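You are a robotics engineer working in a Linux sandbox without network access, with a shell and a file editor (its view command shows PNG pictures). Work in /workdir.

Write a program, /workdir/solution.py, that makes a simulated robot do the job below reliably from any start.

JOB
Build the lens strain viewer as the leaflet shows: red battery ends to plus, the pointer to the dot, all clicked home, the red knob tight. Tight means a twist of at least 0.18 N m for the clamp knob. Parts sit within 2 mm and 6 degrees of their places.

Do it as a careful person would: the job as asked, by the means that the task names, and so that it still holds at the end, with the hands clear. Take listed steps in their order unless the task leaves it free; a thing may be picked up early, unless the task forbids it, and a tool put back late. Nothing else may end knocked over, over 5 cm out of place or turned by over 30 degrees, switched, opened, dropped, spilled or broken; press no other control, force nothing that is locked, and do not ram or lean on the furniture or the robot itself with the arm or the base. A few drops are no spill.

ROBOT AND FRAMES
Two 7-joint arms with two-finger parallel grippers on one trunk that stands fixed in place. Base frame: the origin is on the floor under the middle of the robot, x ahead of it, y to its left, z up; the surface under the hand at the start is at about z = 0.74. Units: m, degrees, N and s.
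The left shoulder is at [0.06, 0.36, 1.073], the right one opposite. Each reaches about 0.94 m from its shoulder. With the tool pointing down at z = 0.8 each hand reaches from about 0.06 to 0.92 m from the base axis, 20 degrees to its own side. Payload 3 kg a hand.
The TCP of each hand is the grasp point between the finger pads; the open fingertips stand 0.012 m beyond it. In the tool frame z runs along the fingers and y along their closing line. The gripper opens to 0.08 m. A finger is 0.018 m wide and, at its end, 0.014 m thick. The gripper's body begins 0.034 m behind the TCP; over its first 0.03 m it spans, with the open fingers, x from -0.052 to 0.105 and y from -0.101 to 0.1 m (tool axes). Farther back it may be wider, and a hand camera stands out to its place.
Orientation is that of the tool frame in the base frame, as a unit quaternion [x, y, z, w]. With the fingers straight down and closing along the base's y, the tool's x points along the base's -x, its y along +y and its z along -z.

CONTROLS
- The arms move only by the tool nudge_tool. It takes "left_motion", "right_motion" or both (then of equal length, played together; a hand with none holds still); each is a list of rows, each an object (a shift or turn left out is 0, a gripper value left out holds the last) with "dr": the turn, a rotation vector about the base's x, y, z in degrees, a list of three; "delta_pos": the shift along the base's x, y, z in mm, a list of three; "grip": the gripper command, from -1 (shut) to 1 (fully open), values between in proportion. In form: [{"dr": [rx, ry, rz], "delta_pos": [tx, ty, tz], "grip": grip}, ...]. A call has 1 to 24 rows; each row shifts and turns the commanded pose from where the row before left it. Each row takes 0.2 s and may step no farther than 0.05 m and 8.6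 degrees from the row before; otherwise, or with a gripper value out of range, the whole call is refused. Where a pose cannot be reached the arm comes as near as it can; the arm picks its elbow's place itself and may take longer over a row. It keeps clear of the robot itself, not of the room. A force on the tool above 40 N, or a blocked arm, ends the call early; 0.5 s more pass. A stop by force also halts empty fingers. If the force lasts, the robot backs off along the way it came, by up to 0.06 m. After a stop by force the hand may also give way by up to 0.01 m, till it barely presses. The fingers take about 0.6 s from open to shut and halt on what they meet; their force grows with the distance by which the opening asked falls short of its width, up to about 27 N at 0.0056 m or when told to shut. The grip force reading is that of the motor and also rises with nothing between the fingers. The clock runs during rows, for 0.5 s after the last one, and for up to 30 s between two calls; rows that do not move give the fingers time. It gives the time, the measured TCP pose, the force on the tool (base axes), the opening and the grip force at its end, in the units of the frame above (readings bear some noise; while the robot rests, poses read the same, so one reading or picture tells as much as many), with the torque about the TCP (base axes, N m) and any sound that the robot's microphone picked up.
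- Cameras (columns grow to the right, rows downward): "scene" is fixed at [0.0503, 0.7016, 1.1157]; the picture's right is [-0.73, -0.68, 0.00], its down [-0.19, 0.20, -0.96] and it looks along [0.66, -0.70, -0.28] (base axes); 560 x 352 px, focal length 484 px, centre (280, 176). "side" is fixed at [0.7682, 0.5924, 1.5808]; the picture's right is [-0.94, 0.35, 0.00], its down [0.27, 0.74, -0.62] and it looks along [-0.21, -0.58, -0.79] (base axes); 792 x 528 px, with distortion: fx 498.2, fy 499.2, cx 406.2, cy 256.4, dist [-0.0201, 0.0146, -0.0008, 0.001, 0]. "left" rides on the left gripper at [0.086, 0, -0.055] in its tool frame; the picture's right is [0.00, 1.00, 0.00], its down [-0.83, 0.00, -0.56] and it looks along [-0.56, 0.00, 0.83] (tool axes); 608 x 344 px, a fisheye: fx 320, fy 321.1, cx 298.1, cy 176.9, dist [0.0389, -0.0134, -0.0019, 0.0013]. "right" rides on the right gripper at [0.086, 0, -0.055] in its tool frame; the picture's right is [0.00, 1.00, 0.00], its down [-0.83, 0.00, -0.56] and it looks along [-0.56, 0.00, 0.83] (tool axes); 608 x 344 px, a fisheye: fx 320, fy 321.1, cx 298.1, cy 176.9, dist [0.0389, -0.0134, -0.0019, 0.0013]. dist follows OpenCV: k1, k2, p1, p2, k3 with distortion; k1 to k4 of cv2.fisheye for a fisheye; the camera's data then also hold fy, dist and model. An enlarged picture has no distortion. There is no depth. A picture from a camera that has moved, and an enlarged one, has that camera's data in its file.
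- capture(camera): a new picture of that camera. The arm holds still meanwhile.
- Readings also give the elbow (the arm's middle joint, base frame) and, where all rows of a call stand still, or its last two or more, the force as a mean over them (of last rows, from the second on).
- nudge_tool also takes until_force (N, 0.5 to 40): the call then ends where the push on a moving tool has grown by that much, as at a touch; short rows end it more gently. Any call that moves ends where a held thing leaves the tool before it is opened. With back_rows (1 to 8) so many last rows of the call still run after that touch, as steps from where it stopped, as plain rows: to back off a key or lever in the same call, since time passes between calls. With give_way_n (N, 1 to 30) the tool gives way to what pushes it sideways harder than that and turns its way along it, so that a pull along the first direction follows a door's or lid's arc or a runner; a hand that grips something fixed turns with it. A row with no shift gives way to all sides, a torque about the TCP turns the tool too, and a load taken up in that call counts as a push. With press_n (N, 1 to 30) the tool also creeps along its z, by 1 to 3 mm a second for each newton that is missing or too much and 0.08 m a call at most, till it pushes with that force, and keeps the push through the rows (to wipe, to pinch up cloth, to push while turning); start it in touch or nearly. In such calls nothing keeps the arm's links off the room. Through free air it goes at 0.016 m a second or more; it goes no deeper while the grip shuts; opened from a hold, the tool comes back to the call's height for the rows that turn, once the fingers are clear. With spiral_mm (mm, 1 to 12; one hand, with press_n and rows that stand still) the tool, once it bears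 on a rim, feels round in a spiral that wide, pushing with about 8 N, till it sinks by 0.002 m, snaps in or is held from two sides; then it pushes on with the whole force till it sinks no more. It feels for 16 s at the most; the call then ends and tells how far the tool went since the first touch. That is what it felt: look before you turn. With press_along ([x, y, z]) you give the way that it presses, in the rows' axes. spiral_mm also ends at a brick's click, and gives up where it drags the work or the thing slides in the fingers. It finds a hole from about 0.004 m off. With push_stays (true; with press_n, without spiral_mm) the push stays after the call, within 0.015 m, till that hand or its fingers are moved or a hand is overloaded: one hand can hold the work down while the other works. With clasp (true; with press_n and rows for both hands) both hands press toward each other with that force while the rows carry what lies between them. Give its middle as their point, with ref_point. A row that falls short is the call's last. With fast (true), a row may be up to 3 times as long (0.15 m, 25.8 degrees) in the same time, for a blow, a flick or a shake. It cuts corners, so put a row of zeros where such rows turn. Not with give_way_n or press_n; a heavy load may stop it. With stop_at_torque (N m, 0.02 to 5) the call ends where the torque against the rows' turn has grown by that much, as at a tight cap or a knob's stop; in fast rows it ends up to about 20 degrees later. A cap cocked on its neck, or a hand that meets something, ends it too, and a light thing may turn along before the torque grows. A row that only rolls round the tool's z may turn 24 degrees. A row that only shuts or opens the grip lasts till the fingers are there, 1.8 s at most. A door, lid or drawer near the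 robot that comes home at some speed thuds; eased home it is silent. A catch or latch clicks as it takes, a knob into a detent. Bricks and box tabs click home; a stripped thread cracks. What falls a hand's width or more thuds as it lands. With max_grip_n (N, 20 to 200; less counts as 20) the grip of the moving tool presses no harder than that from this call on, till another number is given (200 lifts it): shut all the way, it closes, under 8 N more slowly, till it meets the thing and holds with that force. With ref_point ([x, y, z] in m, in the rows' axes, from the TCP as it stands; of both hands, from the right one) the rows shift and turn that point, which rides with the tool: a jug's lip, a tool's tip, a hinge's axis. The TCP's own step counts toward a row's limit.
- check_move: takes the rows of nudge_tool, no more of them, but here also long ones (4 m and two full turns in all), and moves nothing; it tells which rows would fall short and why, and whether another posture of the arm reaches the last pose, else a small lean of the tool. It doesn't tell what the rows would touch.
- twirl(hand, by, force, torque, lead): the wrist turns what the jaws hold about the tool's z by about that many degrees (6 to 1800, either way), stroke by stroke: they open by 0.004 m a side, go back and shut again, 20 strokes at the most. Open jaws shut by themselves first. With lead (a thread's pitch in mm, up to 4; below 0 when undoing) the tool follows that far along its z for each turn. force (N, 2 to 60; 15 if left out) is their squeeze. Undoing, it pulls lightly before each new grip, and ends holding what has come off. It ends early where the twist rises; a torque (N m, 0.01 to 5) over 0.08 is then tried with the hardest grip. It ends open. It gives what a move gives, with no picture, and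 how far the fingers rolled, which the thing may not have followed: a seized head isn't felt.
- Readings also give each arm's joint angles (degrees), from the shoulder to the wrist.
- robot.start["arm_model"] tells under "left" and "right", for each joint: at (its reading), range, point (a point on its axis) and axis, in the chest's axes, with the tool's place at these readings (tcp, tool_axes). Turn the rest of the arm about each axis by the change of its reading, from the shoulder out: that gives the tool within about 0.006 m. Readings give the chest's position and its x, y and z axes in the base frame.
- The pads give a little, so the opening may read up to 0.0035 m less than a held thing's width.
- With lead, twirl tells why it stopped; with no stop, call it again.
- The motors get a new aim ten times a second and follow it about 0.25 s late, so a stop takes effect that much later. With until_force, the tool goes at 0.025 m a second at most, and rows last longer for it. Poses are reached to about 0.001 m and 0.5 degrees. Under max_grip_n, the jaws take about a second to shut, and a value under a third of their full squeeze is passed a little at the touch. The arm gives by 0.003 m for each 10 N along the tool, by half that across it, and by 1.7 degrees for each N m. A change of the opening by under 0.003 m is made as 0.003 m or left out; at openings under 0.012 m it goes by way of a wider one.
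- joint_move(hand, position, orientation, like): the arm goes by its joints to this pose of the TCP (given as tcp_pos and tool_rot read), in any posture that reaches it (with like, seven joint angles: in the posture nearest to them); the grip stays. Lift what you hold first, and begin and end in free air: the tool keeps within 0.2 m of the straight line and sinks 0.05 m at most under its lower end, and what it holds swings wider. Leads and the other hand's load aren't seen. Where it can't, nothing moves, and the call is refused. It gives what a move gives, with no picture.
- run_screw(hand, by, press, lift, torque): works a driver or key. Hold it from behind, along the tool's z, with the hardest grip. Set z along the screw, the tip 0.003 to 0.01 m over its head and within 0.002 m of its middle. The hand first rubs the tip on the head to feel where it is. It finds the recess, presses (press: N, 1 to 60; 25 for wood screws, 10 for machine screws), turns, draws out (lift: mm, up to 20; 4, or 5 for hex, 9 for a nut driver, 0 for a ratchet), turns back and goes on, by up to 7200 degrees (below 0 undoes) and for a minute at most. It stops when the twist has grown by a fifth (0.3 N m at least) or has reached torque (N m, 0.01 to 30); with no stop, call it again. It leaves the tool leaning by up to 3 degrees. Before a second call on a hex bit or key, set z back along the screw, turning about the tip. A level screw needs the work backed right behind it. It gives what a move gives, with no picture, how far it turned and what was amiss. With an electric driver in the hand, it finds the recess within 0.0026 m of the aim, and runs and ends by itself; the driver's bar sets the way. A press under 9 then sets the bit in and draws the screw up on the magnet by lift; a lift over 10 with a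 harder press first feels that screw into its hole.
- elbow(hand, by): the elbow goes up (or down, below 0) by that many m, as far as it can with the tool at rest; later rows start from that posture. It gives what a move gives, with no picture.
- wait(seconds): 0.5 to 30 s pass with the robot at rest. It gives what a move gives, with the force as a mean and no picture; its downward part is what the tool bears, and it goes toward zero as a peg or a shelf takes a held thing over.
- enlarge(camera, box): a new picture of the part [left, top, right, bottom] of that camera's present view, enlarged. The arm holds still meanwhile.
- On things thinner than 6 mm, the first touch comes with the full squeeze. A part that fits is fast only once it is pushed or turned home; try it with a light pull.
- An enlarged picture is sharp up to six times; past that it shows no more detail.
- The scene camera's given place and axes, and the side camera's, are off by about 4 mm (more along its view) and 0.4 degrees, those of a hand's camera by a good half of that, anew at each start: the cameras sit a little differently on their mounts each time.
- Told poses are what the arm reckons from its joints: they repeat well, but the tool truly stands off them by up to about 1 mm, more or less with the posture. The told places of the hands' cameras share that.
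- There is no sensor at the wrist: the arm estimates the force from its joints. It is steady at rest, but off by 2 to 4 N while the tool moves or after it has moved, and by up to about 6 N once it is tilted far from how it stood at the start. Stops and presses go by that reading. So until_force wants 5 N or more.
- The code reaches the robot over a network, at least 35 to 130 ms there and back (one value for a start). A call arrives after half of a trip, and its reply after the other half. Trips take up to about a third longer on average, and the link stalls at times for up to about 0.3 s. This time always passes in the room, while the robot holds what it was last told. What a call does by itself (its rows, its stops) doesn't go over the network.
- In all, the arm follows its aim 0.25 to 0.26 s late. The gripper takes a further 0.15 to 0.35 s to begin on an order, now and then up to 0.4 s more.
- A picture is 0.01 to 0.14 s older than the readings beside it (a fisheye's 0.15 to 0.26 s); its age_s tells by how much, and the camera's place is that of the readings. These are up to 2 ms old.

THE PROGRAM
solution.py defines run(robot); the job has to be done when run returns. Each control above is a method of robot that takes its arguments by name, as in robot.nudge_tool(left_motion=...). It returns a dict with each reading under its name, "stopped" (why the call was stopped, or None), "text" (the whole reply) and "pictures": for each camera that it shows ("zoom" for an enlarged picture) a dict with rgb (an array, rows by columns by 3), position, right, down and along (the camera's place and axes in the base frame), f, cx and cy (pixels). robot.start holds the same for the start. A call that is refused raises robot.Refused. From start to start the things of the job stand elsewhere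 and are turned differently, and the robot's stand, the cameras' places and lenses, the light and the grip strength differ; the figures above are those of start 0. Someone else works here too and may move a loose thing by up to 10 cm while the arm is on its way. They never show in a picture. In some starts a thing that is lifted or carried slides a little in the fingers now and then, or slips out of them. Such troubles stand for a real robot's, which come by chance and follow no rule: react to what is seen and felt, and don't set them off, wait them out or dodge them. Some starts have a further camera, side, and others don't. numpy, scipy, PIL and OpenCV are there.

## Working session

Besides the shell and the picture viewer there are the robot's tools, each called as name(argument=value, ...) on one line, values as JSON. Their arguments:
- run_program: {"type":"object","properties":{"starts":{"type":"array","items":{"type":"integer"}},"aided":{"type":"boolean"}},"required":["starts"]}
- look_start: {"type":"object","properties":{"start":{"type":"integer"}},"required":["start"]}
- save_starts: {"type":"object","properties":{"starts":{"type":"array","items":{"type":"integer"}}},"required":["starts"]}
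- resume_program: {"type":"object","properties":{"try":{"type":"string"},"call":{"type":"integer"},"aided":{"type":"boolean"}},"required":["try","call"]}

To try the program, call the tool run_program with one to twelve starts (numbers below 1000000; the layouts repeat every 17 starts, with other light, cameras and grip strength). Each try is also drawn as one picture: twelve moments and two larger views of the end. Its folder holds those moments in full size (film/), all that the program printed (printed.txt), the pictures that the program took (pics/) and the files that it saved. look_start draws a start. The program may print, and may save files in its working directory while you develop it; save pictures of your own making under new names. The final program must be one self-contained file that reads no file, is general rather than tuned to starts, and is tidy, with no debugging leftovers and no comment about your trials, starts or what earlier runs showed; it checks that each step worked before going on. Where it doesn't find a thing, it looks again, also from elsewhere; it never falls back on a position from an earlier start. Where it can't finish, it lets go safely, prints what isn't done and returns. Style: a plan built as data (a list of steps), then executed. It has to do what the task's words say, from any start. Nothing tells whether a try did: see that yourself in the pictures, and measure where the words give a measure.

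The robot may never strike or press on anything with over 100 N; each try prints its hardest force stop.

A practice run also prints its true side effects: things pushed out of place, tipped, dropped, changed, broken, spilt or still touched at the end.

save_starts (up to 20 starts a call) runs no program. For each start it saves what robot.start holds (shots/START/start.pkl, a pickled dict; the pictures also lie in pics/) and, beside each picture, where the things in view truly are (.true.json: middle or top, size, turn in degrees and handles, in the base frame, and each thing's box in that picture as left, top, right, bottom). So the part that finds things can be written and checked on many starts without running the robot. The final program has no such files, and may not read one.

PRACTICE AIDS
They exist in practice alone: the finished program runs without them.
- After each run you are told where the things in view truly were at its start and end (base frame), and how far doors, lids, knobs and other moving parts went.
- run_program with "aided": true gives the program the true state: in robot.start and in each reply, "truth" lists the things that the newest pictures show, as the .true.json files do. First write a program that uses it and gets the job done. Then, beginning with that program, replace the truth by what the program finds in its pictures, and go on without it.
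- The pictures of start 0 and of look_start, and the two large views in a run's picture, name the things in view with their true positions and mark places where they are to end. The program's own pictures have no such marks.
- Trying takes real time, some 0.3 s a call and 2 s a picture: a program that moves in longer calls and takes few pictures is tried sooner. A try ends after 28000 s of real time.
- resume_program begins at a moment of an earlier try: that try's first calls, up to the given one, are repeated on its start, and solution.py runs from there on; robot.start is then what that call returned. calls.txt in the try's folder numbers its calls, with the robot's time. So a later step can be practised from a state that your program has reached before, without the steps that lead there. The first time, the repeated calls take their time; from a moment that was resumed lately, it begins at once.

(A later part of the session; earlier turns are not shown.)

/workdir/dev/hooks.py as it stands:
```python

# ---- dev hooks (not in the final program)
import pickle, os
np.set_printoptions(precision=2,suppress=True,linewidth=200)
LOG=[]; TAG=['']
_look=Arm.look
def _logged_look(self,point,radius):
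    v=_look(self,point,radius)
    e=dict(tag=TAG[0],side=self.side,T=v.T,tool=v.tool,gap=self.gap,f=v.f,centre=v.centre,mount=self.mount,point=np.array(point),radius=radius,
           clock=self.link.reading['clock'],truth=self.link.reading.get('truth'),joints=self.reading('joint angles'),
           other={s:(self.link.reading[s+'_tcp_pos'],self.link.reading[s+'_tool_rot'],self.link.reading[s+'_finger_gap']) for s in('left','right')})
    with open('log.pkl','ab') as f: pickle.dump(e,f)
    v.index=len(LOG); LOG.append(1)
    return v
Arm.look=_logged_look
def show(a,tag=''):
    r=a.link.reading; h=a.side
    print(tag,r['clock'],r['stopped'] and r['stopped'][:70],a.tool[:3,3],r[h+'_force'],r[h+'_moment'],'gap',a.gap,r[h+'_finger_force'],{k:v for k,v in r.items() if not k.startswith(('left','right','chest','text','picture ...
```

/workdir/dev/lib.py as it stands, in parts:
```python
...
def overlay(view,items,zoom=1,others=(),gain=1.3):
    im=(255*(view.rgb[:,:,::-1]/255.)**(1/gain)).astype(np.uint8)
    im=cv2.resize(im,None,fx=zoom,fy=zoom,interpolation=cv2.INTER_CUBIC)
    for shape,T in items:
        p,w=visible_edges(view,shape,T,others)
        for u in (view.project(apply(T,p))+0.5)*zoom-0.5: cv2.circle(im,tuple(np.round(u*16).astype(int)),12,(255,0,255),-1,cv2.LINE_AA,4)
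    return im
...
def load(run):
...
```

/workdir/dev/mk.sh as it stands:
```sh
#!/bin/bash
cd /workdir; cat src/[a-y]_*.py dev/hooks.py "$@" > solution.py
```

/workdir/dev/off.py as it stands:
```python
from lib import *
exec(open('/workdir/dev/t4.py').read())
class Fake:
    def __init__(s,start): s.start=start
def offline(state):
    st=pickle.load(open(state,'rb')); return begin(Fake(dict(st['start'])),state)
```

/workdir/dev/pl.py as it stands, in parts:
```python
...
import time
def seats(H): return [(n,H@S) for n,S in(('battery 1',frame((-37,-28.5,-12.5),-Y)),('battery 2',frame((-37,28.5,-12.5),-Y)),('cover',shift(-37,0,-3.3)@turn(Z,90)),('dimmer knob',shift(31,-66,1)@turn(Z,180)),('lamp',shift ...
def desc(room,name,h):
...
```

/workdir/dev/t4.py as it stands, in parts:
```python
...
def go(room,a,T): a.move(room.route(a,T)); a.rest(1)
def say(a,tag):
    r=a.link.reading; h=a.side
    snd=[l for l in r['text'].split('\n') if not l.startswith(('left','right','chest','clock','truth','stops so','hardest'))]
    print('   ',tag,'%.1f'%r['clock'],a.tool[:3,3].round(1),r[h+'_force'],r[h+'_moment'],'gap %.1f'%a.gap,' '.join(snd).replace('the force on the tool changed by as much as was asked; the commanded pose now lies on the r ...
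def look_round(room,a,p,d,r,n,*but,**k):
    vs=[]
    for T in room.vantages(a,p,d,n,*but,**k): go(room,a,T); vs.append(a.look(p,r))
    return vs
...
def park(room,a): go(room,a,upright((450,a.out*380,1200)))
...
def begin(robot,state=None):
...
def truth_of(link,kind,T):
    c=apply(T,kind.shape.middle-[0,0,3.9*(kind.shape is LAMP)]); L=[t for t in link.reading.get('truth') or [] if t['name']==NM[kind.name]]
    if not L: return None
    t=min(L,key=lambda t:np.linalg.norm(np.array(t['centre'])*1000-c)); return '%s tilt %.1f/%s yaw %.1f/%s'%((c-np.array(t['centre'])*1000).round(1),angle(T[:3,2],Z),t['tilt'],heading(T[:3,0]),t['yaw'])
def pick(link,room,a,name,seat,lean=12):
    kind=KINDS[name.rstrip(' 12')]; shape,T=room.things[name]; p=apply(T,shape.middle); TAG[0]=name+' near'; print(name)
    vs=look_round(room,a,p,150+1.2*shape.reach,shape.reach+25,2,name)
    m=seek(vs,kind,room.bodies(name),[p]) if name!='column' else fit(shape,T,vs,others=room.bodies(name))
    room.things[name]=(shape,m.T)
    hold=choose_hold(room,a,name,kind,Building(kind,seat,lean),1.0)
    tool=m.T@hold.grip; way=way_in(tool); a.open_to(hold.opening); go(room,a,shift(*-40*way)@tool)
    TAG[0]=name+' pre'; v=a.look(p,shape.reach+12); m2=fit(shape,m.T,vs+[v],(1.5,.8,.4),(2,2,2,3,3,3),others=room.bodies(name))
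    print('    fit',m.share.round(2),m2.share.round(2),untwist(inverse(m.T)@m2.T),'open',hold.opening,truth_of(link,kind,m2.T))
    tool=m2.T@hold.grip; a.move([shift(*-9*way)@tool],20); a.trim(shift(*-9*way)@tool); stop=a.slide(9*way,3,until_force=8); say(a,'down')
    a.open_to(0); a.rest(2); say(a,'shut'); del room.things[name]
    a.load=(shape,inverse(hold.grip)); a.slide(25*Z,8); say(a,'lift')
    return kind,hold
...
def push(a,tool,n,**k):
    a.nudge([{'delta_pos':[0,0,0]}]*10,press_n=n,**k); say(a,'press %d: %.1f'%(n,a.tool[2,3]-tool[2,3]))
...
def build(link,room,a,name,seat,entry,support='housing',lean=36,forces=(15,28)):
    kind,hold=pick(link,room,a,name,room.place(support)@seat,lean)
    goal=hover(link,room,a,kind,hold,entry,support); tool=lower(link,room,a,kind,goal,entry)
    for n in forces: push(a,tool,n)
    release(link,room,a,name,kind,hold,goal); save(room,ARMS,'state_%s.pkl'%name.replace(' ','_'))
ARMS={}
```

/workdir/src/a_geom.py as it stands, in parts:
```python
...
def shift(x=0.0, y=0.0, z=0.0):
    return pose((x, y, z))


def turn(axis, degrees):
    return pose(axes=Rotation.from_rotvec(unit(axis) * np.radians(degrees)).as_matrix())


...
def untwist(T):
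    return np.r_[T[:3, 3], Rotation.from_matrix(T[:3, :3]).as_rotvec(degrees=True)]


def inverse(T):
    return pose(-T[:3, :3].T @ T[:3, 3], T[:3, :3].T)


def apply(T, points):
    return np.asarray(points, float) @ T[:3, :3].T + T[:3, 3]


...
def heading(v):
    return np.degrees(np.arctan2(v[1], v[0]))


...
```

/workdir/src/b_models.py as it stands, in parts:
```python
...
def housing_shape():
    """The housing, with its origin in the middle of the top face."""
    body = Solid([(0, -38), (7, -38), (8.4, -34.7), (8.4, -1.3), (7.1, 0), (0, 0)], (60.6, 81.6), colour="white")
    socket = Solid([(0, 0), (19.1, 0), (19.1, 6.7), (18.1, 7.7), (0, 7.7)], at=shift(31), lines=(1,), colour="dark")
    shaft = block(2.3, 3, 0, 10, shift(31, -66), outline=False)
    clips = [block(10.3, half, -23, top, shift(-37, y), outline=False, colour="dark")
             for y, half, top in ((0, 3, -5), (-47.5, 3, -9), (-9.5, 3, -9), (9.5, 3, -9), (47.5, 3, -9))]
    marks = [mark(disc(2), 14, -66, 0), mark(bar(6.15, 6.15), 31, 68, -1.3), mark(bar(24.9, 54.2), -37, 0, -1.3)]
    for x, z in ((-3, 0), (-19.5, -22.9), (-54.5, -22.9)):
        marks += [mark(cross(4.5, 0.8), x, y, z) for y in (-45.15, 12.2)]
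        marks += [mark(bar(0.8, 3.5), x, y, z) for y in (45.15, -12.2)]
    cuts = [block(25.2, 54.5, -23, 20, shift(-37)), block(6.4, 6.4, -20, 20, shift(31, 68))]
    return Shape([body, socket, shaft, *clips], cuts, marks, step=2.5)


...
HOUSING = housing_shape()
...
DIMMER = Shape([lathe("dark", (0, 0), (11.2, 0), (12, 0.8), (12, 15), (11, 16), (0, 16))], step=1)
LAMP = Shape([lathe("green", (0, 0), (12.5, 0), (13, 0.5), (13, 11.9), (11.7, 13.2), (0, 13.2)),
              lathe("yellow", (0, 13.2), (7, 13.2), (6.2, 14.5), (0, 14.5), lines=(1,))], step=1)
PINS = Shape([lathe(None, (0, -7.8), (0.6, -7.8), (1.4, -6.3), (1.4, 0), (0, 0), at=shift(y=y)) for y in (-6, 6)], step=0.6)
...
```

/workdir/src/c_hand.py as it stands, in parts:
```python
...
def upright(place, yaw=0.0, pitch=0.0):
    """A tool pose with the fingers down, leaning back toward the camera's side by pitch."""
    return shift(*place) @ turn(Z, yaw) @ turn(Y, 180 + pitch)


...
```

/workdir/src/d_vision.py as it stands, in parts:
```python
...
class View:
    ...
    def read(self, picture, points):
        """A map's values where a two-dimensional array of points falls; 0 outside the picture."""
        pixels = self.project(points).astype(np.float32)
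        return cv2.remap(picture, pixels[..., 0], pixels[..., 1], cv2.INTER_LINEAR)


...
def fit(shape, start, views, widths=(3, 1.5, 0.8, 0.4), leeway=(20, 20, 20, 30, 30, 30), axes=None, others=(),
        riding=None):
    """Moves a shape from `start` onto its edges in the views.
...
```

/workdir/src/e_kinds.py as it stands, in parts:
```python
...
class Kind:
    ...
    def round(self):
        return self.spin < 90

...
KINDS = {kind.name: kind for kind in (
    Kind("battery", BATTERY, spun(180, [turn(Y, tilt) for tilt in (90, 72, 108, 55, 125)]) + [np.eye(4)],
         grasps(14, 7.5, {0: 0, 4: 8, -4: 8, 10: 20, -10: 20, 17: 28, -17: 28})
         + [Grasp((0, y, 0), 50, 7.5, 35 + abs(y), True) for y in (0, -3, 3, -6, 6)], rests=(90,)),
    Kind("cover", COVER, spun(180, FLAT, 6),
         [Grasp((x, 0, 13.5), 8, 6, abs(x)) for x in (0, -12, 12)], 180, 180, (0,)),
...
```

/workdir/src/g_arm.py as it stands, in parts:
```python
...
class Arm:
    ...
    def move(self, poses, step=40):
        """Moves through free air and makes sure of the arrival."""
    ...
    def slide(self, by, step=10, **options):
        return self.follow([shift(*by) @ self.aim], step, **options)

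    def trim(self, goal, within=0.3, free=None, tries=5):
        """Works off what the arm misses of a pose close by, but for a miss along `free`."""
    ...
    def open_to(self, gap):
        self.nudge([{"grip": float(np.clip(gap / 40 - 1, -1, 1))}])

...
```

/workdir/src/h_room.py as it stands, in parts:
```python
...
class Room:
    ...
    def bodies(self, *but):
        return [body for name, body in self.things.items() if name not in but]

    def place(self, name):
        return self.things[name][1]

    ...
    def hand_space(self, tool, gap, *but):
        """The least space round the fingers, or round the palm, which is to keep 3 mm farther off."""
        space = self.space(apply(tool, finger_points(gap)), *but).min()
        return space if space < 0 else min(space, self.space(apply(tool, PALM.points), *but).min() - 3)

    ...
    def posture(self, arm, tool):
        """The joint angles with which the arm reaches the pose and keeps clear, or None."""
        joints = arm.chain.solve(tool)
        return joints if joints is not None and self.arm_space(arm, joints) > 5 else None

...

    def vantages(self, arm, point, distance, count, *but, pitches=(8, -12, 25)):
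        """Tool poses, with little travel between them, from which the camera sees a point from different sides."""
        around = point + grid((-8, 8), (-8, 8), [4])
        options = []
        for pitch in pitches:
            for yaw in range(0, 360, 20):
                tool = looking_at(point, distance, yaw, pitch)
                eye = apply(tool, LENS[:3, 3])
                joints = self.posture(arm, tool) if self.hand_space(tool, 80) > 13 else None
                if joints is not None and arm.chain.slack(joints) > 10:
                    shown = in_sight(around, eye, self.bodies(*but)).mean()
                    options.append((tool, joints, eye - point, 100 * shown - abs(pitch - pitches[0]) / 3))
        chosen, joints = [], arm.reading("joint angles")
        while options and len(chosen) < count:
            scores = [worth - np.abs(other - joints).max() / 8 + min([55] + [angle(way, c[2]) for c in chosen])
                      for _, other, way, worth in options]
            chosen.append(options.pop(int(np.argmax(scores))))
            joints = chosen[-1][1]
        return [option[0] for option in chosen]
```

```bash
cd /workdir; sed -i 's/shaft = block(2.3, 3, 0, 10, shift(31, -66), outline=False)/shaft = block(2.25, 3, 0, 8.8, shift(33, -66), outline=False)/' src/b_models.py
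sed -i 's/shift(31,-66,1)/shift(33,-66,0.5)/' dev/pl.py
cat >> dev/t4.py <<'E'
def pins(views,T,bodies):
    ms=[fit(PINS,T@turn(Z,a),views,(1.2,.6,.4),(.3,.3,.3,.5,.5,10),axes=T,others=[(LAMP,T),*bodies]) for a in range(0,180,15)]
    print('    pins',[(round(heading(m.T[:3,0])),round(m.surplus)) for m in ms])
    return T@turn(Z,heading((inverse(T)@max(ms,key=lambda m:m.surplus).T)[:3,0]))
def tip_press(link,room,a,top,gap,forces=(15,30),yaws=(0,45,90,-45,135,-90,180)):
    for yaw in yaws:
        tool=upright(top+12*Z,-45*a.out+yaw)
        if room.hand_space(shift(z=4)@tool,gap)>1 and room.posture(a,tool) is not None: break
    a.open_to(gap); go(room,a,shift(z=14)@tool); a.move([shift(z=5)@tool]); a.trim(shift(z=5)@tool,free=Z)
    a.slide(-9*Z,2,until_force=7); say(a,'tip touch %.1f'%(a.tool[2,3]-tool[2,3]))
    for n in forces: push(a,tool,n)
    a.aim=a.tool; a.slide(30*Z,6)
def measure(link,room,a,name):
    shape,T=room.things[name]; p=apply(T,shape.middle); TAG[0]=name+' check'; a.open_to(80)
    vs=look_round(room,a,p,200,110,2,name); sh,H=room.things['housing']
    R=[fit(HOUSING,H,[v],(2,1,.5),(2,2,2,.3,.3,1),others=room.bodies('housing')).T for v in vs]
    m=fit(shape,inverse(H)@T,vs,(2.5,1.5,.8,.4),(3,3,3,3,3,3),riding=R,others=room.bodies(name)); print('    measured',name,untwist(m.T),m.share.round(2),truth_of(link,KINDS[name.rstrip(' 12')],H@m.T))
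E
python - <<'E'
s=open('dev/t4.py').read()
s=s.replace("""    vs=look_round(room,a,p,150+1.2*shape.reach,shape.reach+25,2,name)
""","""    vs=look_round(room,a,p,150+1.2*shape.reach,shape.reach+25,2,name,**(dict(pitches=(28,20,8)) if name=='lamp' else {}))
""")
s=s.replace("""    room.things[name]=(shape,m.T)
    hold=""","""    if name=='lamp': m=m._replace(T=pins(vs,m.T,room.bodies(name)))
    room.things[name]=(shape,m.T)
    hold=""")
open('dev/t4.py','w').write(s)
E
cat > dev/r.py <<'E'
def run(robot):
    link,room,arms=begin(robot,'/workdir/runs/017_start15/state_dimmer_knob.pkl'); ARMS.update(arms); L,R=arms['left'],arms['right']; H=room.place('housing')
    room.things['dimmer knob']=(DIMMER,H@shift(33,-66,.5)@turn(Z,180))
    measure(link,room,R,'dimmer knob'); tip_press(link,room,R,apply(H,(33,-66,16.5)),0); measure(link,room,R,'dimmer knob')
    build(link,room,R,'lamp',shift(31,0,7.7),7.8); measure(link,room,R,'lamp')
    build(link,room,R,'diffuser cup',shift(31),15); measure(link,room,R,'diffuser cup')
    build(link,room,R,'teal ring',shift(31,0,19),9); measure(link,room,R,'teal ring')
E
dev/mk.sh dev/t4.py dev/r.py; tail -2 runs/017_start15/calls.txt
```

```text
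208 347.3 s nudge_tool
209 347.3 s enlarge
```

resume_program(try="017_start15", call=208, aided=true)

```text
start 15: the program ran to its end; ended at 562 s after 150 calls; force stops 0; side effects: none; picture: runs/018_start15/film.png
truly, at the start (base frame, m): diffuser cup middle [0.489, -0.202, 0.766], turned 102.0 degrees; teal filter ring middle [0.467, -0.317, 0.756], turned -93.0 degrees; filter arm middle [0.655, 0.381, 0.771], turned -88.0 degrees; yellow filter ring middle [0.71, -0.093, 0.757], turned -88.0 degrees; eyepiece middle [0.669, -0.274, 0.766], turned -44.0 degrees; battery middle [0.704, 0.276, 0.759], turned 171.0 degrees; battery middle [0.493, 0.228, 0.759], turned -28.0 degrees; battery cover middle [0.559, 0.413, 0.761], turned -111.0 degrees; lamp module middle [0.713, -0.196, 0.763], turned 19.0 degrees; square column middle [0.654, 0.259, 0.821], turned -88.0 degrees; clamp knob middle [0.634, -0.108, 0.759], turned -72.0 degrees; dimmer knob middle [0.735, -0.285, 0.753], turned 45.0 degrees; left strain viewer parts board middle [0.581, 0.336, 0.755], turned -88.0 degrees; right strain viewer parts board middle [0.599, -0.225, 0.75], turned -90.0 degrees; viewer housing middle [0.629, 0.055, 0.764], turned -90.0 degrees
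truly, at the end (base frame, m): diffuser cup middle [0.66, 0.056, 0.792], turned 102.0 degrees; teal filter ring middle [0.661, 0.056, 0.804], turned -51.0 degrees; filter arm middle [0.655, 0.381, 0.771], turned -88.0 degrees; yellow filter ring middle [0.71, -0.093, 0.757], turned -88.0 degrees; eyepiece middle [0.669, -0.274, 0.766], turned -44.0 degrees; battery middle [0.592, 0.084, 0.766], turned -90.0 degrees; battery middle [0.592, 0.027, 0.766], turned -90.0 degrees; battery cover middle [0.592, 0.056, 0.783], turned -90.0 degrees; lamp module middle [0.811, 0.142, 0.75], turned 134.0 degrees; square column middle [0.654, 0.259, 0.821], turned -88.0 degrees; clamp knob middle [0.634, -0.108, 0.759], turned -72.0 degrees; dimmer knob middle [0.662, -0.011, 0.786], turned -90.0 degrees; viewer housing middle [0.629, 0.055, 0.764], turned -90.0 degrees; strain viewer leaflet middle [0.929, -0.044, 0.873], turned -92.0 degrees; right strain viewer parts board middle [0.599, -0.225, 0.75], turned -90.0 degrees; left strain viewer parts board middle [0.581, 0.336, 0.755], turned -88.0 degrees
[-5.4, -2.6, 28.3] [-0.44, 0.15, -0.11] gap 24.5 
    open 423.2 [662.8  57.3 807.3] [-0.3, 2.0, -0.6] [-0.26, 0.11, -0.06] gap 30.4 
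    built [-150.6  -86.6   39.1] tilt 0.0/32 yaw 179.8/134.0
    measured lamp [ 30.78  -0.09   6.37   0.18   0.06 179.71] 0.15 [-151.2  -86.9   37.9] tilt 0.1/32 yaw 179.8/134.0
diffuser cup
    fit 0.91 0.83 [ 0.16 -0.14  0.07 -0.53 -0.23  0.  ] open 64 [ 0.2 -0.   0.3] tilt 1.3/0 yaw -0.1/102.0
    down 466.1 [ 489.1 -202.5  774.7] [-0.1, 0.7, -0.1] [-0.06, -0.1, 0.17] gap 64.0 
    shut 468.6 [ 489.2 -202.5  774.7] [-0.2, 0.7, -0.1] [-0.06, -0.11, 0.16] gap 45.1 
    lift 470.0 [ 488.5 -202.4  799.6] [-1.4, 1.1, -2.2] [-0.11, -0.19, 0.08] gap 45.1 
    inhand [-0.79 -0.17  0.75 -0.04  1.13  0.  ] 0.98
    support [ 0.41  0.21 -0.08  0.    0.   -0.25] 0.74
    above 476.7 [659.9  54.9 818.7] [-1.7, 2.2, 0.2] [-0.24, -0.19, 0.16] gap 45.1 
    touch -0.1 479.2 [659.7  55.2 800.8] [0.3, 1.2, 2.8] [-0.17, 0.2, 0.12] gap 45.1 
    press 15: -0.3 481.8 [660.1  55.3 800.6] [-3.7, -2.4, 13.1] [-0.19, 0.42, -0.01] gap 45.1 
    press 28: -0.3 484.3 [660.2  55.3 800.6] [-12.0, -7.7, 27.3] [-0.21, 0.3, 0.0] gap 45.1 
    open 487.0 [660.5  55.1 800.5] [0.0, 1.6, 0.0] [-0.21, 0.12, 0.07] gap 51.1 
    built [-0.6 -0.7  0.1] tilt 0.0/0 yaw -0.2/102.0
    measured diffuser cup [31.43  0.23  0.16  0.02  0.05 -0.24] 0.69 [-0.6 -0.5  0.4] tilt 0.1/0 yaw -0.2/102.0
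teal ring
    fit 0.66 0.52 [ 0.18  0.04  0.14  0.04  0.13 -0.01] open 73 [ 0.5 -0.1  0.5] tilt 23.0/22 yaw -15.1/-93.0
    down 527.1 [ 465.5 -317.3  763.8] [-1.0, 2.1, -1.0] [-0.18, -0.07, 0.13] gap 73.1 
    shut 529.6 [ 465.4 -317.3  763.8] [-1.1, 2.1, -1.0] [-0.18, -0.07, 0.13] gap 53.9 
    lift 531.0 [ 465.7 -317.   788.8] [0.7, 0.9, -2.8] [0.06, -0.19, 0.1] gap 53.9 
    inhand [-0.41 -0.1   0.72  0.11  0.98  0.02] 0.76
    support [ 0.27  0.04 -0.1  -0.    0.   -0.23] 0.89
    above 541.7 [660.1  55.3 824. ] [-0.5, 1.4, -3.2] [-0.24, -0.12, 0.02] gap 53.9 
    touch -0.5 543.6 [660.3  55.8 811.3] [-1.5, 1.5, 2.2] [-0.33, -0.06, 0.03] gap 53.9 
    press 15: -0.5 546.2 [660.7  55.9 811.3] [-4.5, -1.3, 15.0] [-0.33, 0.01, 0.03] gap 53.9 
    press 28: -0.5 548.7 [660.9  56.1 811.3] [-8.2, -4.0, 28.5] [-0.28, 0.04, 0.07] gap 53.9 
    open 551.7 [661.6  56.8 811. ] [-1.0, 0.8, -1.3] [-0.25, -0.1, 0.06] gap 59.8 
    built [-0.8 -0.9 -0.4] tilt 0.0/0 yaw 29.3/-51.0
    measured teal ring [31.69  0.61 18.89 -1.2   0.19 29.19] 0.76 [-0.3 -0.  -0.4] tilt 1.2/0 yaw 29.3/-51.0
```

```bash
cd /workdir; head -22 runs/018_start15/printed.txt | cut -c1-250; cd dev; cat > d1.py <<'E'
from off import *
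V=load('018'); ix=[v.index for v in V if v.tag.startswith('lamp')][:6]
ims=[cv2.resize(overlay(V[i],[]),(450,450),interpolation=cv2.INTER_AREA) for i in ix]
cv2.imwrite('/workdir/pics/a.png',np.vstack([np.hstack(ims[:3]),np.hstack(ims[3:])]))
E
python d1.py
```

```text
    measured dimmer knob [ 32.66 -66.01   0.77   0.37   0.58 179.99] 0.89 [ 0.8  0.3 -0. ] tilt 0.4/0 yaw -179.9/-90.0
    tip touch 0.9 367.0 [662.4 -10.7 807.6] [0.3, 2.5, -0.2] [-0.29, -0.08, 0.0] gap 0.0 stopped in row 5 (right hand): force
    press 15: -0.3 369.5 [662.5 -10.9 806.4] [-5.1, -1.6, 15.4] [-0.36, 0.25, 0.06] gap 0.0 heard: snap
    press 30: -0.4 372.1 [662.6 -11.1 806.3] [-12.3, -5.6, 30.7] [-0.42, 0.41, 0.06] gap 0.0 
    measured dimmer knob [  32.97  -65.81   -0.4     0.31    0.48 -179.99] 0.92 [ 0.   0.4 -0.2] tilt 0.4/0 yaw -179.9/-90.0
lamp
    pins [(-101, 0), (-86, 0), (-71, 0), (-56, 0), (-41, 0), (-26, 0), (-11, 0), (4, 0), (19, 0), (34, 0), (49, 0), (64, 0)]
    fit 0.9 0.86 [-0.01 -0.06  0.07 -0.22  0.73 -0.04] open 44 [ 0.5  0.2 -0.1] tilt 0.2/0 yaw -100.9/19.0
    down 403.6 [ 712.7 -195.7  773.6] [-0.6, 1.0, -1.0] [-0.02, 0.03, 0.04] gap 43.7 
    shut 405.7 [ 712.7 -195.8  773.6] [-0.6, 0.9, -0.9] [-0.03, 0.03, 0.04] gap 24.5 
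    lift 407.1 [ 712.9 -195.8  798.8] [0.1, 1.9, -3.9] [-0.08, -0.06, -0.03] gap 24.5 
    inhand [-0.35 -0.12  0.66 -0.08 -0.3  -0.  ] 1.0
    support [ 0.42  0.31 -0.17  0.    0.   -0.29] 0.96
    above 413.7 [660.2  55.5 810.5] [0.3, 1.4, -0.9] [-0.26, 0.12, 0.01] gap 24.5 
    touch 7.4 415.1 [660.5  55.6 807.8] [0.7, 1.9, 0.7] [-0.3, 0.16, 0.0] gap 24.5 stopped in row 4 (right hand): force
    press 15: 7.4 417.6 [661.   56.2 807.8] [-4.1, -1.1, 16.3] [-0.39, 0.14, -0.04] gap 24.5 
    press 28: 6.9 420.1 [662.7  57.4 807.3] [-5.4, -2.6, 28.3] [-0.44, 0.15, -0.11] gap 24.5 
    open 423.2 [662.8  57.3 807.3] [-0.3, 2.0, -0.6] [-0.26, 0.11, -0.06] gap 30.4 
    built [-150.6  -86.6   39.1] tilt 0.0/32 yaw 179.8/134.0
    measured lamp [ 30.78  -0.09   6.37   0.18   0.06 179.71] 0.15 [-151.2  -86.9   37.9] tilt 0.1/32 yaw 179.8/134.0
diffuser cup
    fit 0.91 0.83 [ 0.16 -0.14  0.07 -0.53 -0.23  0.  ] open 64 [ 0.2 -0.   0.3] tilt 1.3/0 yaw -0.1/102.0
```

View /workdir/pics/a.png

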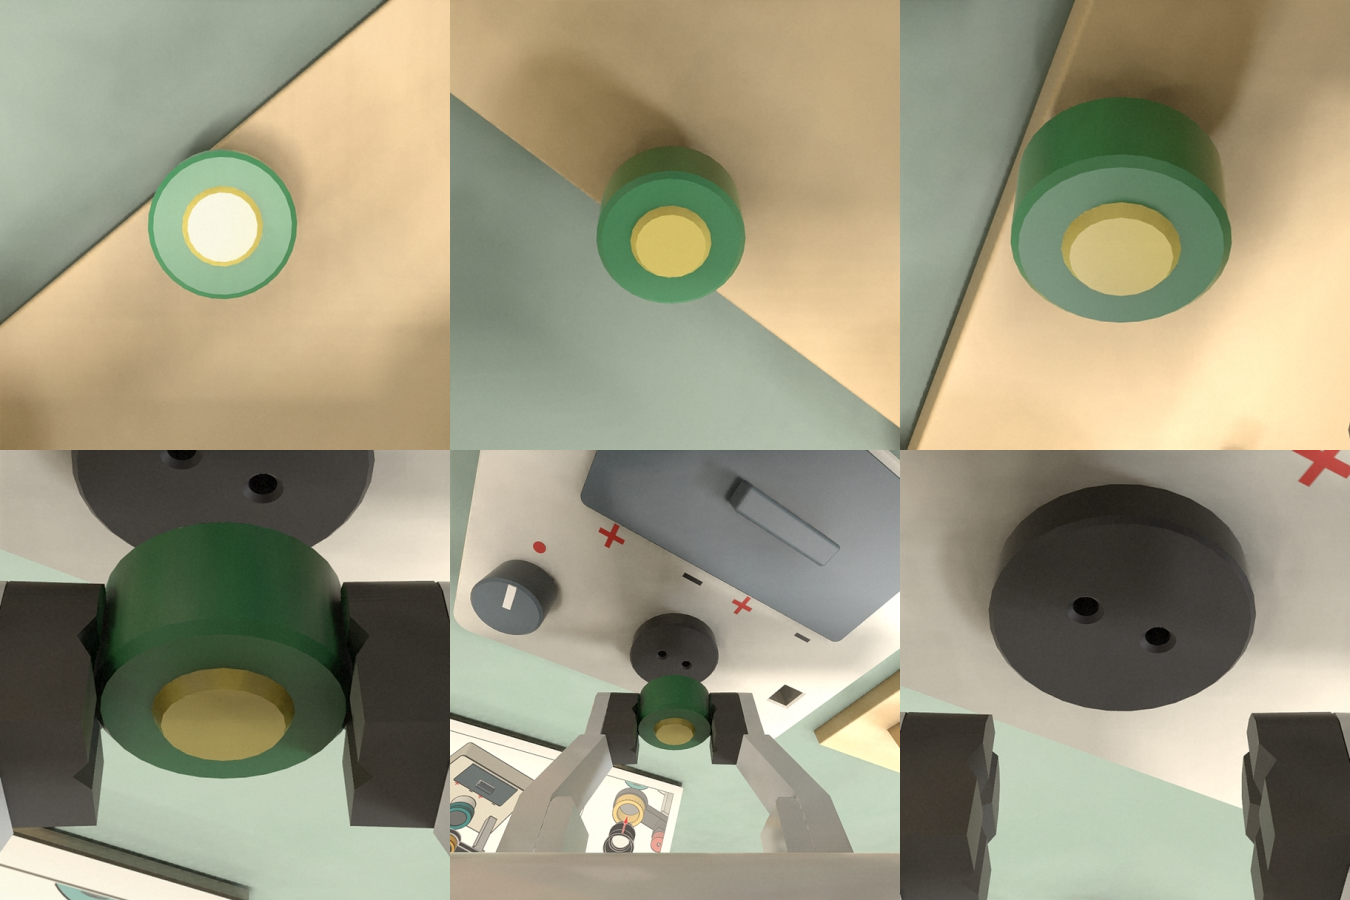

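```bash
cd /workdir
ls -la pics | head -40; ls runs/002_start0/pics runs/003_start0/pics | head -40
```

```text
total 13464
drwxr-xr-x 2 agent agent    4096 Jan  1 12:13 .
drwxr-xr-x 8 agent agent    4096 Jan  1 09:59 ..
-rw-r--r-- 1 agent agent 1341899 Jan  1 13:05 a.png
-rw-r--r-- 1 agent agent 1245825 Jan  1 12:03 a17.png
-rw-r--r-- 1 agent agent 1294017 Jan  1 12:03 a21.png
-rw-r--r-- 1 agent agent 2547859 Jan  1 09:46 leaf.png
-rw-r--r-- 1 agent agent  598675 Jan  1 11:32 m.png
-rw-r--r-- 1 agent agent 4584252 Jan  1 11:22 m2.png
-rw-r--r-- 1 agent agent 2148189 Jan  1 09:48 m3.png
runs/002_start0/pics:
000_left.json
000_left.png
000_right.json
000_right.png
000_scene.json
000_scene.png
000_side.json
000_side.png
002_left.json
002_left.png
003_zoom.json
003_zoom.png
004_zoom.json
004_zoom.png
007_zoom.json
007_zoom.png
008_zoom.json
008_zoom.png

runs/003_start0/pics:
000_left.json
000_left.png
000_right.json
000_right.png
000_scene.json
000_scene.png
000_side.json
000_side.png
002_left.json
002_left.png
003_zoom.json
003_zoom.png
004_zoom.json
004_zoom.png
005_zoom.json
005_zoom.png
006_zoom.json
006_zoom.png
007_zoom.json
```

View /workdir/pics/leaf.png

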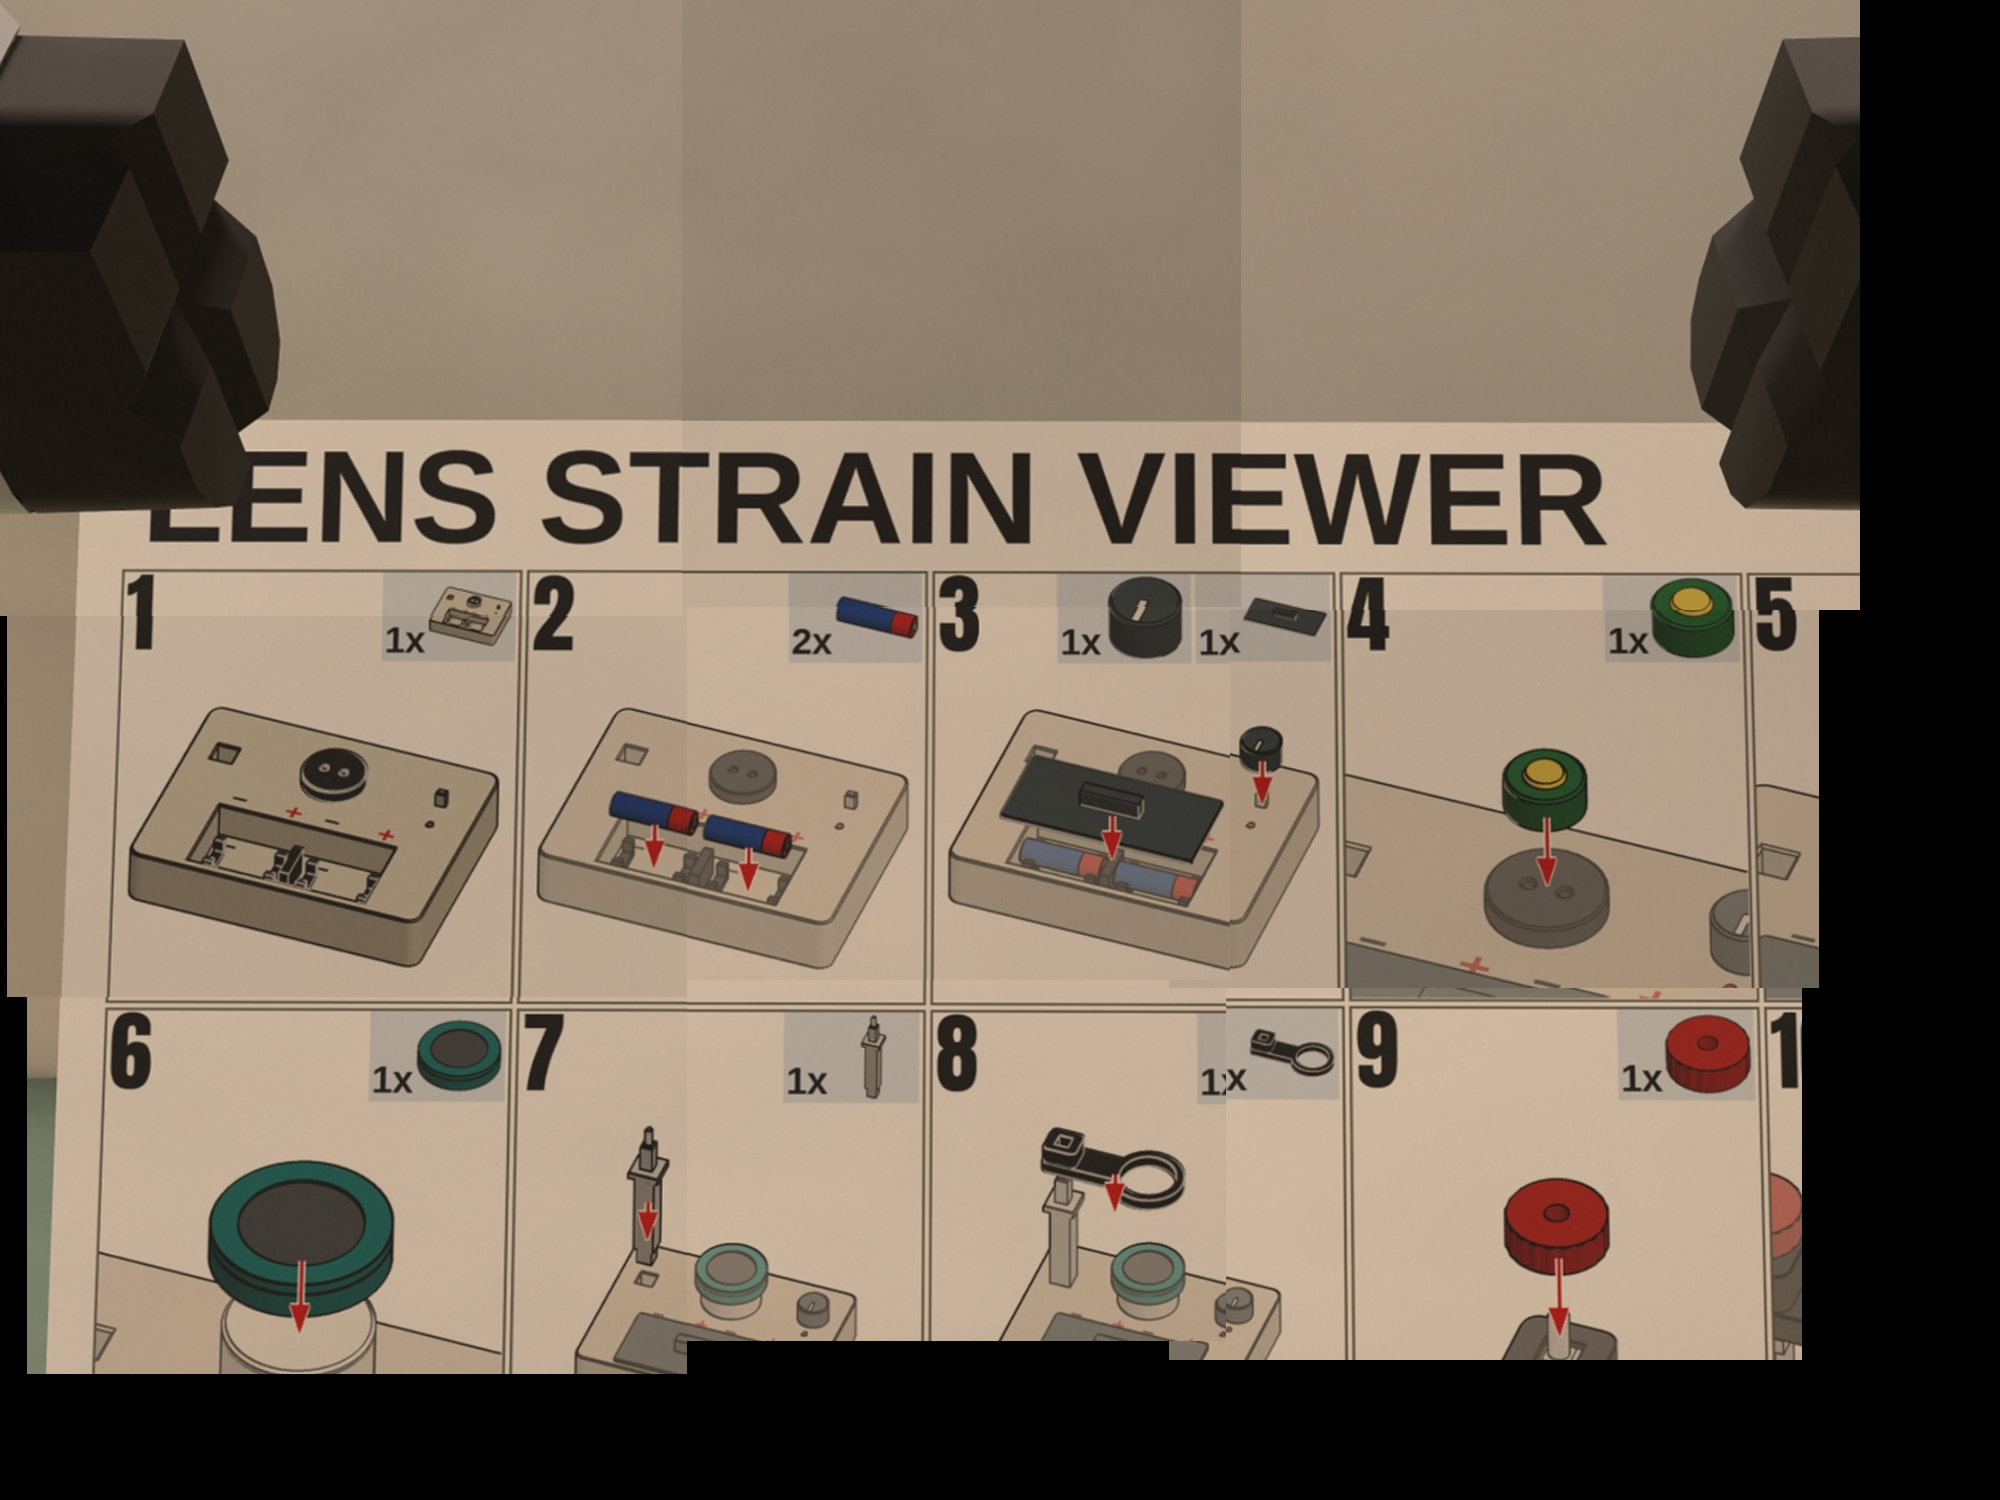

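```bash
cd /workdir; awk '$2>372 && $2<392' runs/018_start15/calls.txt | tr '\n' ';'
sed -i 's/pitches=(28,20,8)/pitches=(-28,-20,-10)/' dev/t4.py; sed -i 's/pitches=(8, -12, 25)/pitches=(0, -14, 16)/' src/h_room.py
sed -i 's/"""A tool pose with the fingers down, leaning back toward the camera.s side by pitch."""/"""A tool pose with the fingers down; a pitch above 0 raises the camera'"'"'s side."""/' src/c_hand.py
cat > dev/r.py <<'E'
def run(robot):
    link,room,arms=begin(robot,'/workdir/runs/017_start15/state_dimmer_knob.pkl'); ARMS.update(arms); L,R=arms['left'],arms['right']; H=room.place('housing')
    room.things['dimmer knob']=(DIMMER,H@shift(33,-66,-.3)@turn(Z,180))
    build(link,room,R,'lamp',shift(31,0,7.7),7.8); measure(link,room,R,'lamp')
    build(link,room,R,'diffuser cup',shift(31),22,forces=())
    build(link,room,R,'teal ring',shift(31,0,19),9,forces=()); park(room,R)
    build(link,room,L,'column',shift(31,68,-15.7),15.7); measure(link,room,L,'column')
    build(link,room,L,'filter arm',shift(0,0,96.2)@turn(Z,-90-heading(room.place('column')[:3,0])),39,support='column'); measure(link,room,L,'filter arm'); park(room,L)
E
dev/mk.sh dev/t4.py dev/r.py
```

```text
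222 372.1 s nudge_tool;223 373.6 s nudge_tool;224 374.9 s nudge_tool;225 376.9 s nudge_tool;226 377.7 s nudge_tool;227 378.4 s nudge_tool;228 378.4 s enlarge;229 382.2 s nudge_tool;230 383.0 s nudge_tool;231 383.0 s enlarge;232 386.5 s nudge_tool;233 387.2 s nudge_tool;234 387.2 s enlarge;235 391.4 s nudge_tool;
```

resume_program(try="018_start15", call=230, aided=true)

```text
start 15: the program ran to its end; ended at 665 s after 205 calls; force stops 0; side effects: none; picture: runs/019_start15/film.png
truly, at the start (base frame, m): diffuser cup middle [0.489, -0.202, 0.766], turned 102.0 degrees; teal filter ring middle [0.467, -0.317, 0.756], turned -93.0 degrees; filter arm middle [0.655, 0.381, 0.771], turned -88.0 degrees; yellow filter ring middle [0.71, -0.093, 0.757], turned -88.0 degrees; eyepiece middle [0.669, -0.274, 0.766], turned -44.0 degrees; battery middle [0.704, 0.276, 0.759], turned 171.0 degrees; battery middle [0.493, 0.228, 0.759], turned -28.0 degrees; battery cover middle [0.559, 0.413, 0.761], turned -111.0 degrees; lamp module middle [0.713, -0.196, 0.763], turned 19.0 degrees; square column middle [0.654, 0.259, 0.821], turned -88.0 degrees; clamp knob middle [0.634, -0.108, 0.759], turned -72.0 degrees; dimmer knob middle [0.735, -0.285, 0.753], turned 45.0 degrees; left strain viewer parts board middle [0.581, 0.336, 0.755], turned -88.0 degrees; right strain viewer parts board middle [0.599, -0.225, 0.75], turned -90.0 degrees; viewer housing middle [0.629, 0.055, 0.764], turned -90.0 degrees
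truly, at the end (base frame, m): diffuser cup middle [0.667, 0.062, 0.792], turned 59.0 degrees; teal filter ring middle [0.649, 0.04, 0.8], turned -47.0 degrees; filter arm middle [0.622, 0.014, 0.808], turned -44.0 degrees; yellow filter ring middle [0.71, -0.093, 0.757], turned -88.0 degrees; eyepiece middle [0.669, -0.274, 0.766], turned -44.0 degrees; battery cover middle [0.599, 0.06, 0.783], turned -87.0 degrees; lamp module middle [0.667, 0.063, 0.79], turned 93.0 degrees; square column middle [0.62, 0.071, 0.799], turned -44.0 degrees; clamp knob middle [0.634, -0.108, 0.759], turned -72.0 degrees; dimmer knob middle [0.672, -0.003, 0.786], turned -87.0 degrees
60.2  55.3 819.7] [-1.0, 1.3, -0.9] [-0.13, -0.07, 0.15] gap 53.9 stopped in row 6 (right hand): force
    open 526.9 [659.2  54.5 819.8] [-0.5, 1.6, -0.9] [-0.15, -0.02, 0.09] gap 59.8 
    built [11.7 10.   2.5] tilt 0.0/41 yaw -141.1/-49.0
column
    fit 0.77 0.69 [ 0.2  -0.1  -0.1  -0.02  0.03 -0.75] open 28 [ 0.5 -0.3 -0.2] tilt 0.1/0 yaw 1.8/-88.0
    down 557.2 [654.7 258.6 866.1] [-0.4, 2.0, 1.4] [-0.41, 0.01, 0.0] gap 28.0 
    shut 559.2 [654.8 258.6 866.2] [-0.6, 2.1, 1.4] [-0.42, -0.02, 0.0] gap 10.1 
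    lift 560.6 [654.3 258.6 891.1] [0.9, 0.1, -3.1] [-0.09, 0.17, -0.42] gap 10.1 
    inhand [ 0.27  0.24 -0.21 -0.01 -0.48  0.2 ] 0.83
    support [ 0.33 -0.42  0.06  0.   -0.   -0.29] 0.16
    above 567.3 [660.3 122.2 893.8] [-1.0, 1.1, -2.5] [-0.16, 0.0, -0.12] gap 10.1 
    touch 15.1 568.8 [660.6 122.2 890.5] [-1.0, 0.5, -1.7] [-0.23, -0.11, -0.05] gap 10.1 stopped in row 5 (left hand): force
    press 15: 15.1 571.4 [661.1 122.  890.5] [-3.3, 2.8, 14.1] [-0.27, 0.23, -0.03] gap 10.1 
    press 28: 15.0 573.9 [662.2 121.7 890.4] [-4.1, 3.7, 26.3] [-0.1, 0.2, -0.16] gap 10.1 
    open 576.8 [661.9 121.9 890.3] [-0.7, 0.3, -1.6] [-0.12, -0.13, -0.21] gap 15.0 
    built [ -0.4   0.6 -14.9] tilt 0.0/0 yaw -0.2/-90.0
    measured column [ 32.85  67.52 -14.39   0.05  -0.04   0.57] 0.43 [ -0.3   0.7 -13.7] tilt 0.1/0 yaw 0.7/-90.0
filter arm
    fit 0.58 0.56 [-0.01  0.05 -0.09 -0.19  0.01 -0.04] open 43.2 [ 0.3 -0.2 -0.6] tilt 0.4/0 yaw -88.1/-88.0
    down 611.7 [654.5 421.3 782.3] [-1.0, 4.1, 0.8] [-0.52, -0.12, -0.06] gap 43.0 
    shut 614.2 [654.  421.8 782.3] [-1.6, 3.3, -1.0] [-0.44, -0.23, -0.18] gap 24.5 
    lift 615.6 [654.  421.8 806.6] [-0.5, 0.5, -2.8] [-0.19, -0.12, -0.19] gap 24.5 
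    inhand [-0.71  0.06  1.22 -0.21 -0.07 -0.17] 0.68
    support [ 1.61  0.89 -0.09 -0.    0.   -0.1 ] 0.4
    above 626.3 [661.8 123.8 924.2] [-1.1, 1.5, -1.0] [-0.25, -0.12, -0.13] gap 24.5 
    touch 14.8 630.2 [662.4 123.9 897.7] [-1.6, -0.4, -0.5] [-0.16, -0.17, 0.0] gap 24.5 stopped in row 17 (left hand): force
    press 15: 14.6 632.7 [662.6 122.8 897.5] [-3.6, -0.4, 14.6] [-0.41, 0.08, 0.02] gap 24.5 
    press 28: 14.4 635.2 [663.1 122.4 897.3] [-5.2, 1.9, 27.7] [-0.37, 0.2, 0.01] gap 24.5 
    open 637.6 [663.4 122.5 896.5] [-0.8, 1.0, 1.4] [-0.16, -0.13, -0.08] gap 30.4 
    built [40.1 68.4 62.7] tilt 0.0/77 yaw -90.1/-44.0
    measured filter arm [ 32.4   67.8   80.14   0.09  -0.7  -88.98] 0.19 [40.  68.  62.6] tilt 0.6/77 yaw -88.9/-44.0
```

```bash
cd /workdir; head -33 runs/019_start15/printed.txt | cut -c1-200 | grep -v "down\|shut\|lift"; cd dev; cat > d1.py <<'E'
from off import *
V=load('019'); ix=[v.index for v in V if v.tag in('lamp near','teal ring hover','column hover','diffuser cup built','teal ring built')]
ims=[cv2.resize(overlay(V[i],[]),(380,380),interpolation=cv2.INTER_AREA) for i in ix]
cv2.imwrite('/workdir/pics/a.png',np.vstack([np.hstack(ims[:4]),np.hstack(ims[4:])]))
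E
python d1.py
```

```text
lamp
    pins [(0, 0), (15, 1), (30, 2), (44, 5), (61, -5), (75, -6), (91, 4), (109, 15), (114, 12), (136, 1), (151, -3), (165, -3)]
    fit 0.97 0.84 [-0.2  -0.02  0.05  0.04  0.02 -0.  ] open 44 [ 0.4  0.1 -0.2] tilt 0.5/0 yaw 108.9/19.0
    inhand [-0.49 -0.1   0.16 -0.02 -0.93 -0.  ] 1.0
    support [ 0.13  0.29  0.13 -0.    0.   -0.24] 0.78
    above 415.1 [660.3  55.6 811.1] [1.2, 0.5, -0.9] [-0.12, 0.13, 0.02] gap 24.5 
    touch 5.3 416.7 [660.   55.9 805.5] [1.6, 2.2, 0.2] [-0.15, 0.02, -0.04] gap 24.5 stopped in row 5 (right hand): force
    press 15: 5.0 419.2 [660.1  55.9 805.2] [-5.8, -1.1, 14.3] [-0.22, 0.19, -0.03] gap 24.5 
    press 28: -0.6 421.8 [660.2  55.6 799.6] [-9.8, -4.3, 26.7] [-0.24, 0.31, -0.07] gap 24.5 heard: snap
    open 424.8 [660.1  55.6 799.6] [-0.3, 1.3, 0.5] [-0.18, -0.04, 0.03] gap 30.4 
    built [ 0.1 -0.6 -0.6] tilt 0.0/0 yaw 179.9/90.0
    measured lamp [ 30.94   0.42   7.59   0.22   0.2  179.76] 0.89 [-0.1 -0.3 -0.8] tilt 0.2/0 yaw 179.9/90.0
diffuser cup
    fit 0.24 0.25 [ 0.05 -0.   -0.   -0.19  0.02 -0.  ] open 64 [-0.3  2.7  4.6] tilt 50.1/0 yaw 96.4/102.0
    inhand [-0.01  0.   -0.38  0.   -0.56  0.  ] 0.35
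    support [-0.02 -0.13  0.13 -0.   -0.    0.34] 0.09
    above 476.8 [659.9  55.3 824.8] [-2.5, -0.2, 5.2] [-0.37, 0.09, 0.09] gap 45.1 
    touch 24.8 478.2 [659.7  55.3 824.8] [-0.7, 1.7, 0.1] [-0.28, 0.0, 0.1] gap 45.1 stopped in row 4 (right hand): force
    open 480.1 [659.7  55.2 824.8] [-0.3, 1.6, -0.4] [-0.29, -0.01, 0.1] gap 51.1 
    built [-7.  -7.7  0.4] tilt 0.0/0 yaw 38.9/60.0
teal ring
    fit 0.72 0.63 [-0.1   0.19  0.08  0.5   0.2  -0.01] open 73 [0.5 0.  0.4] tilt 22.9/22 yaw 173.9/-93.0
    inhand [-1.09 -0.13  0.47 -0.11  0.87 -0.02] 0.81
    support [-0.31 -0.34 -0.18 -0.    0.    0.2 ] 0.11
```

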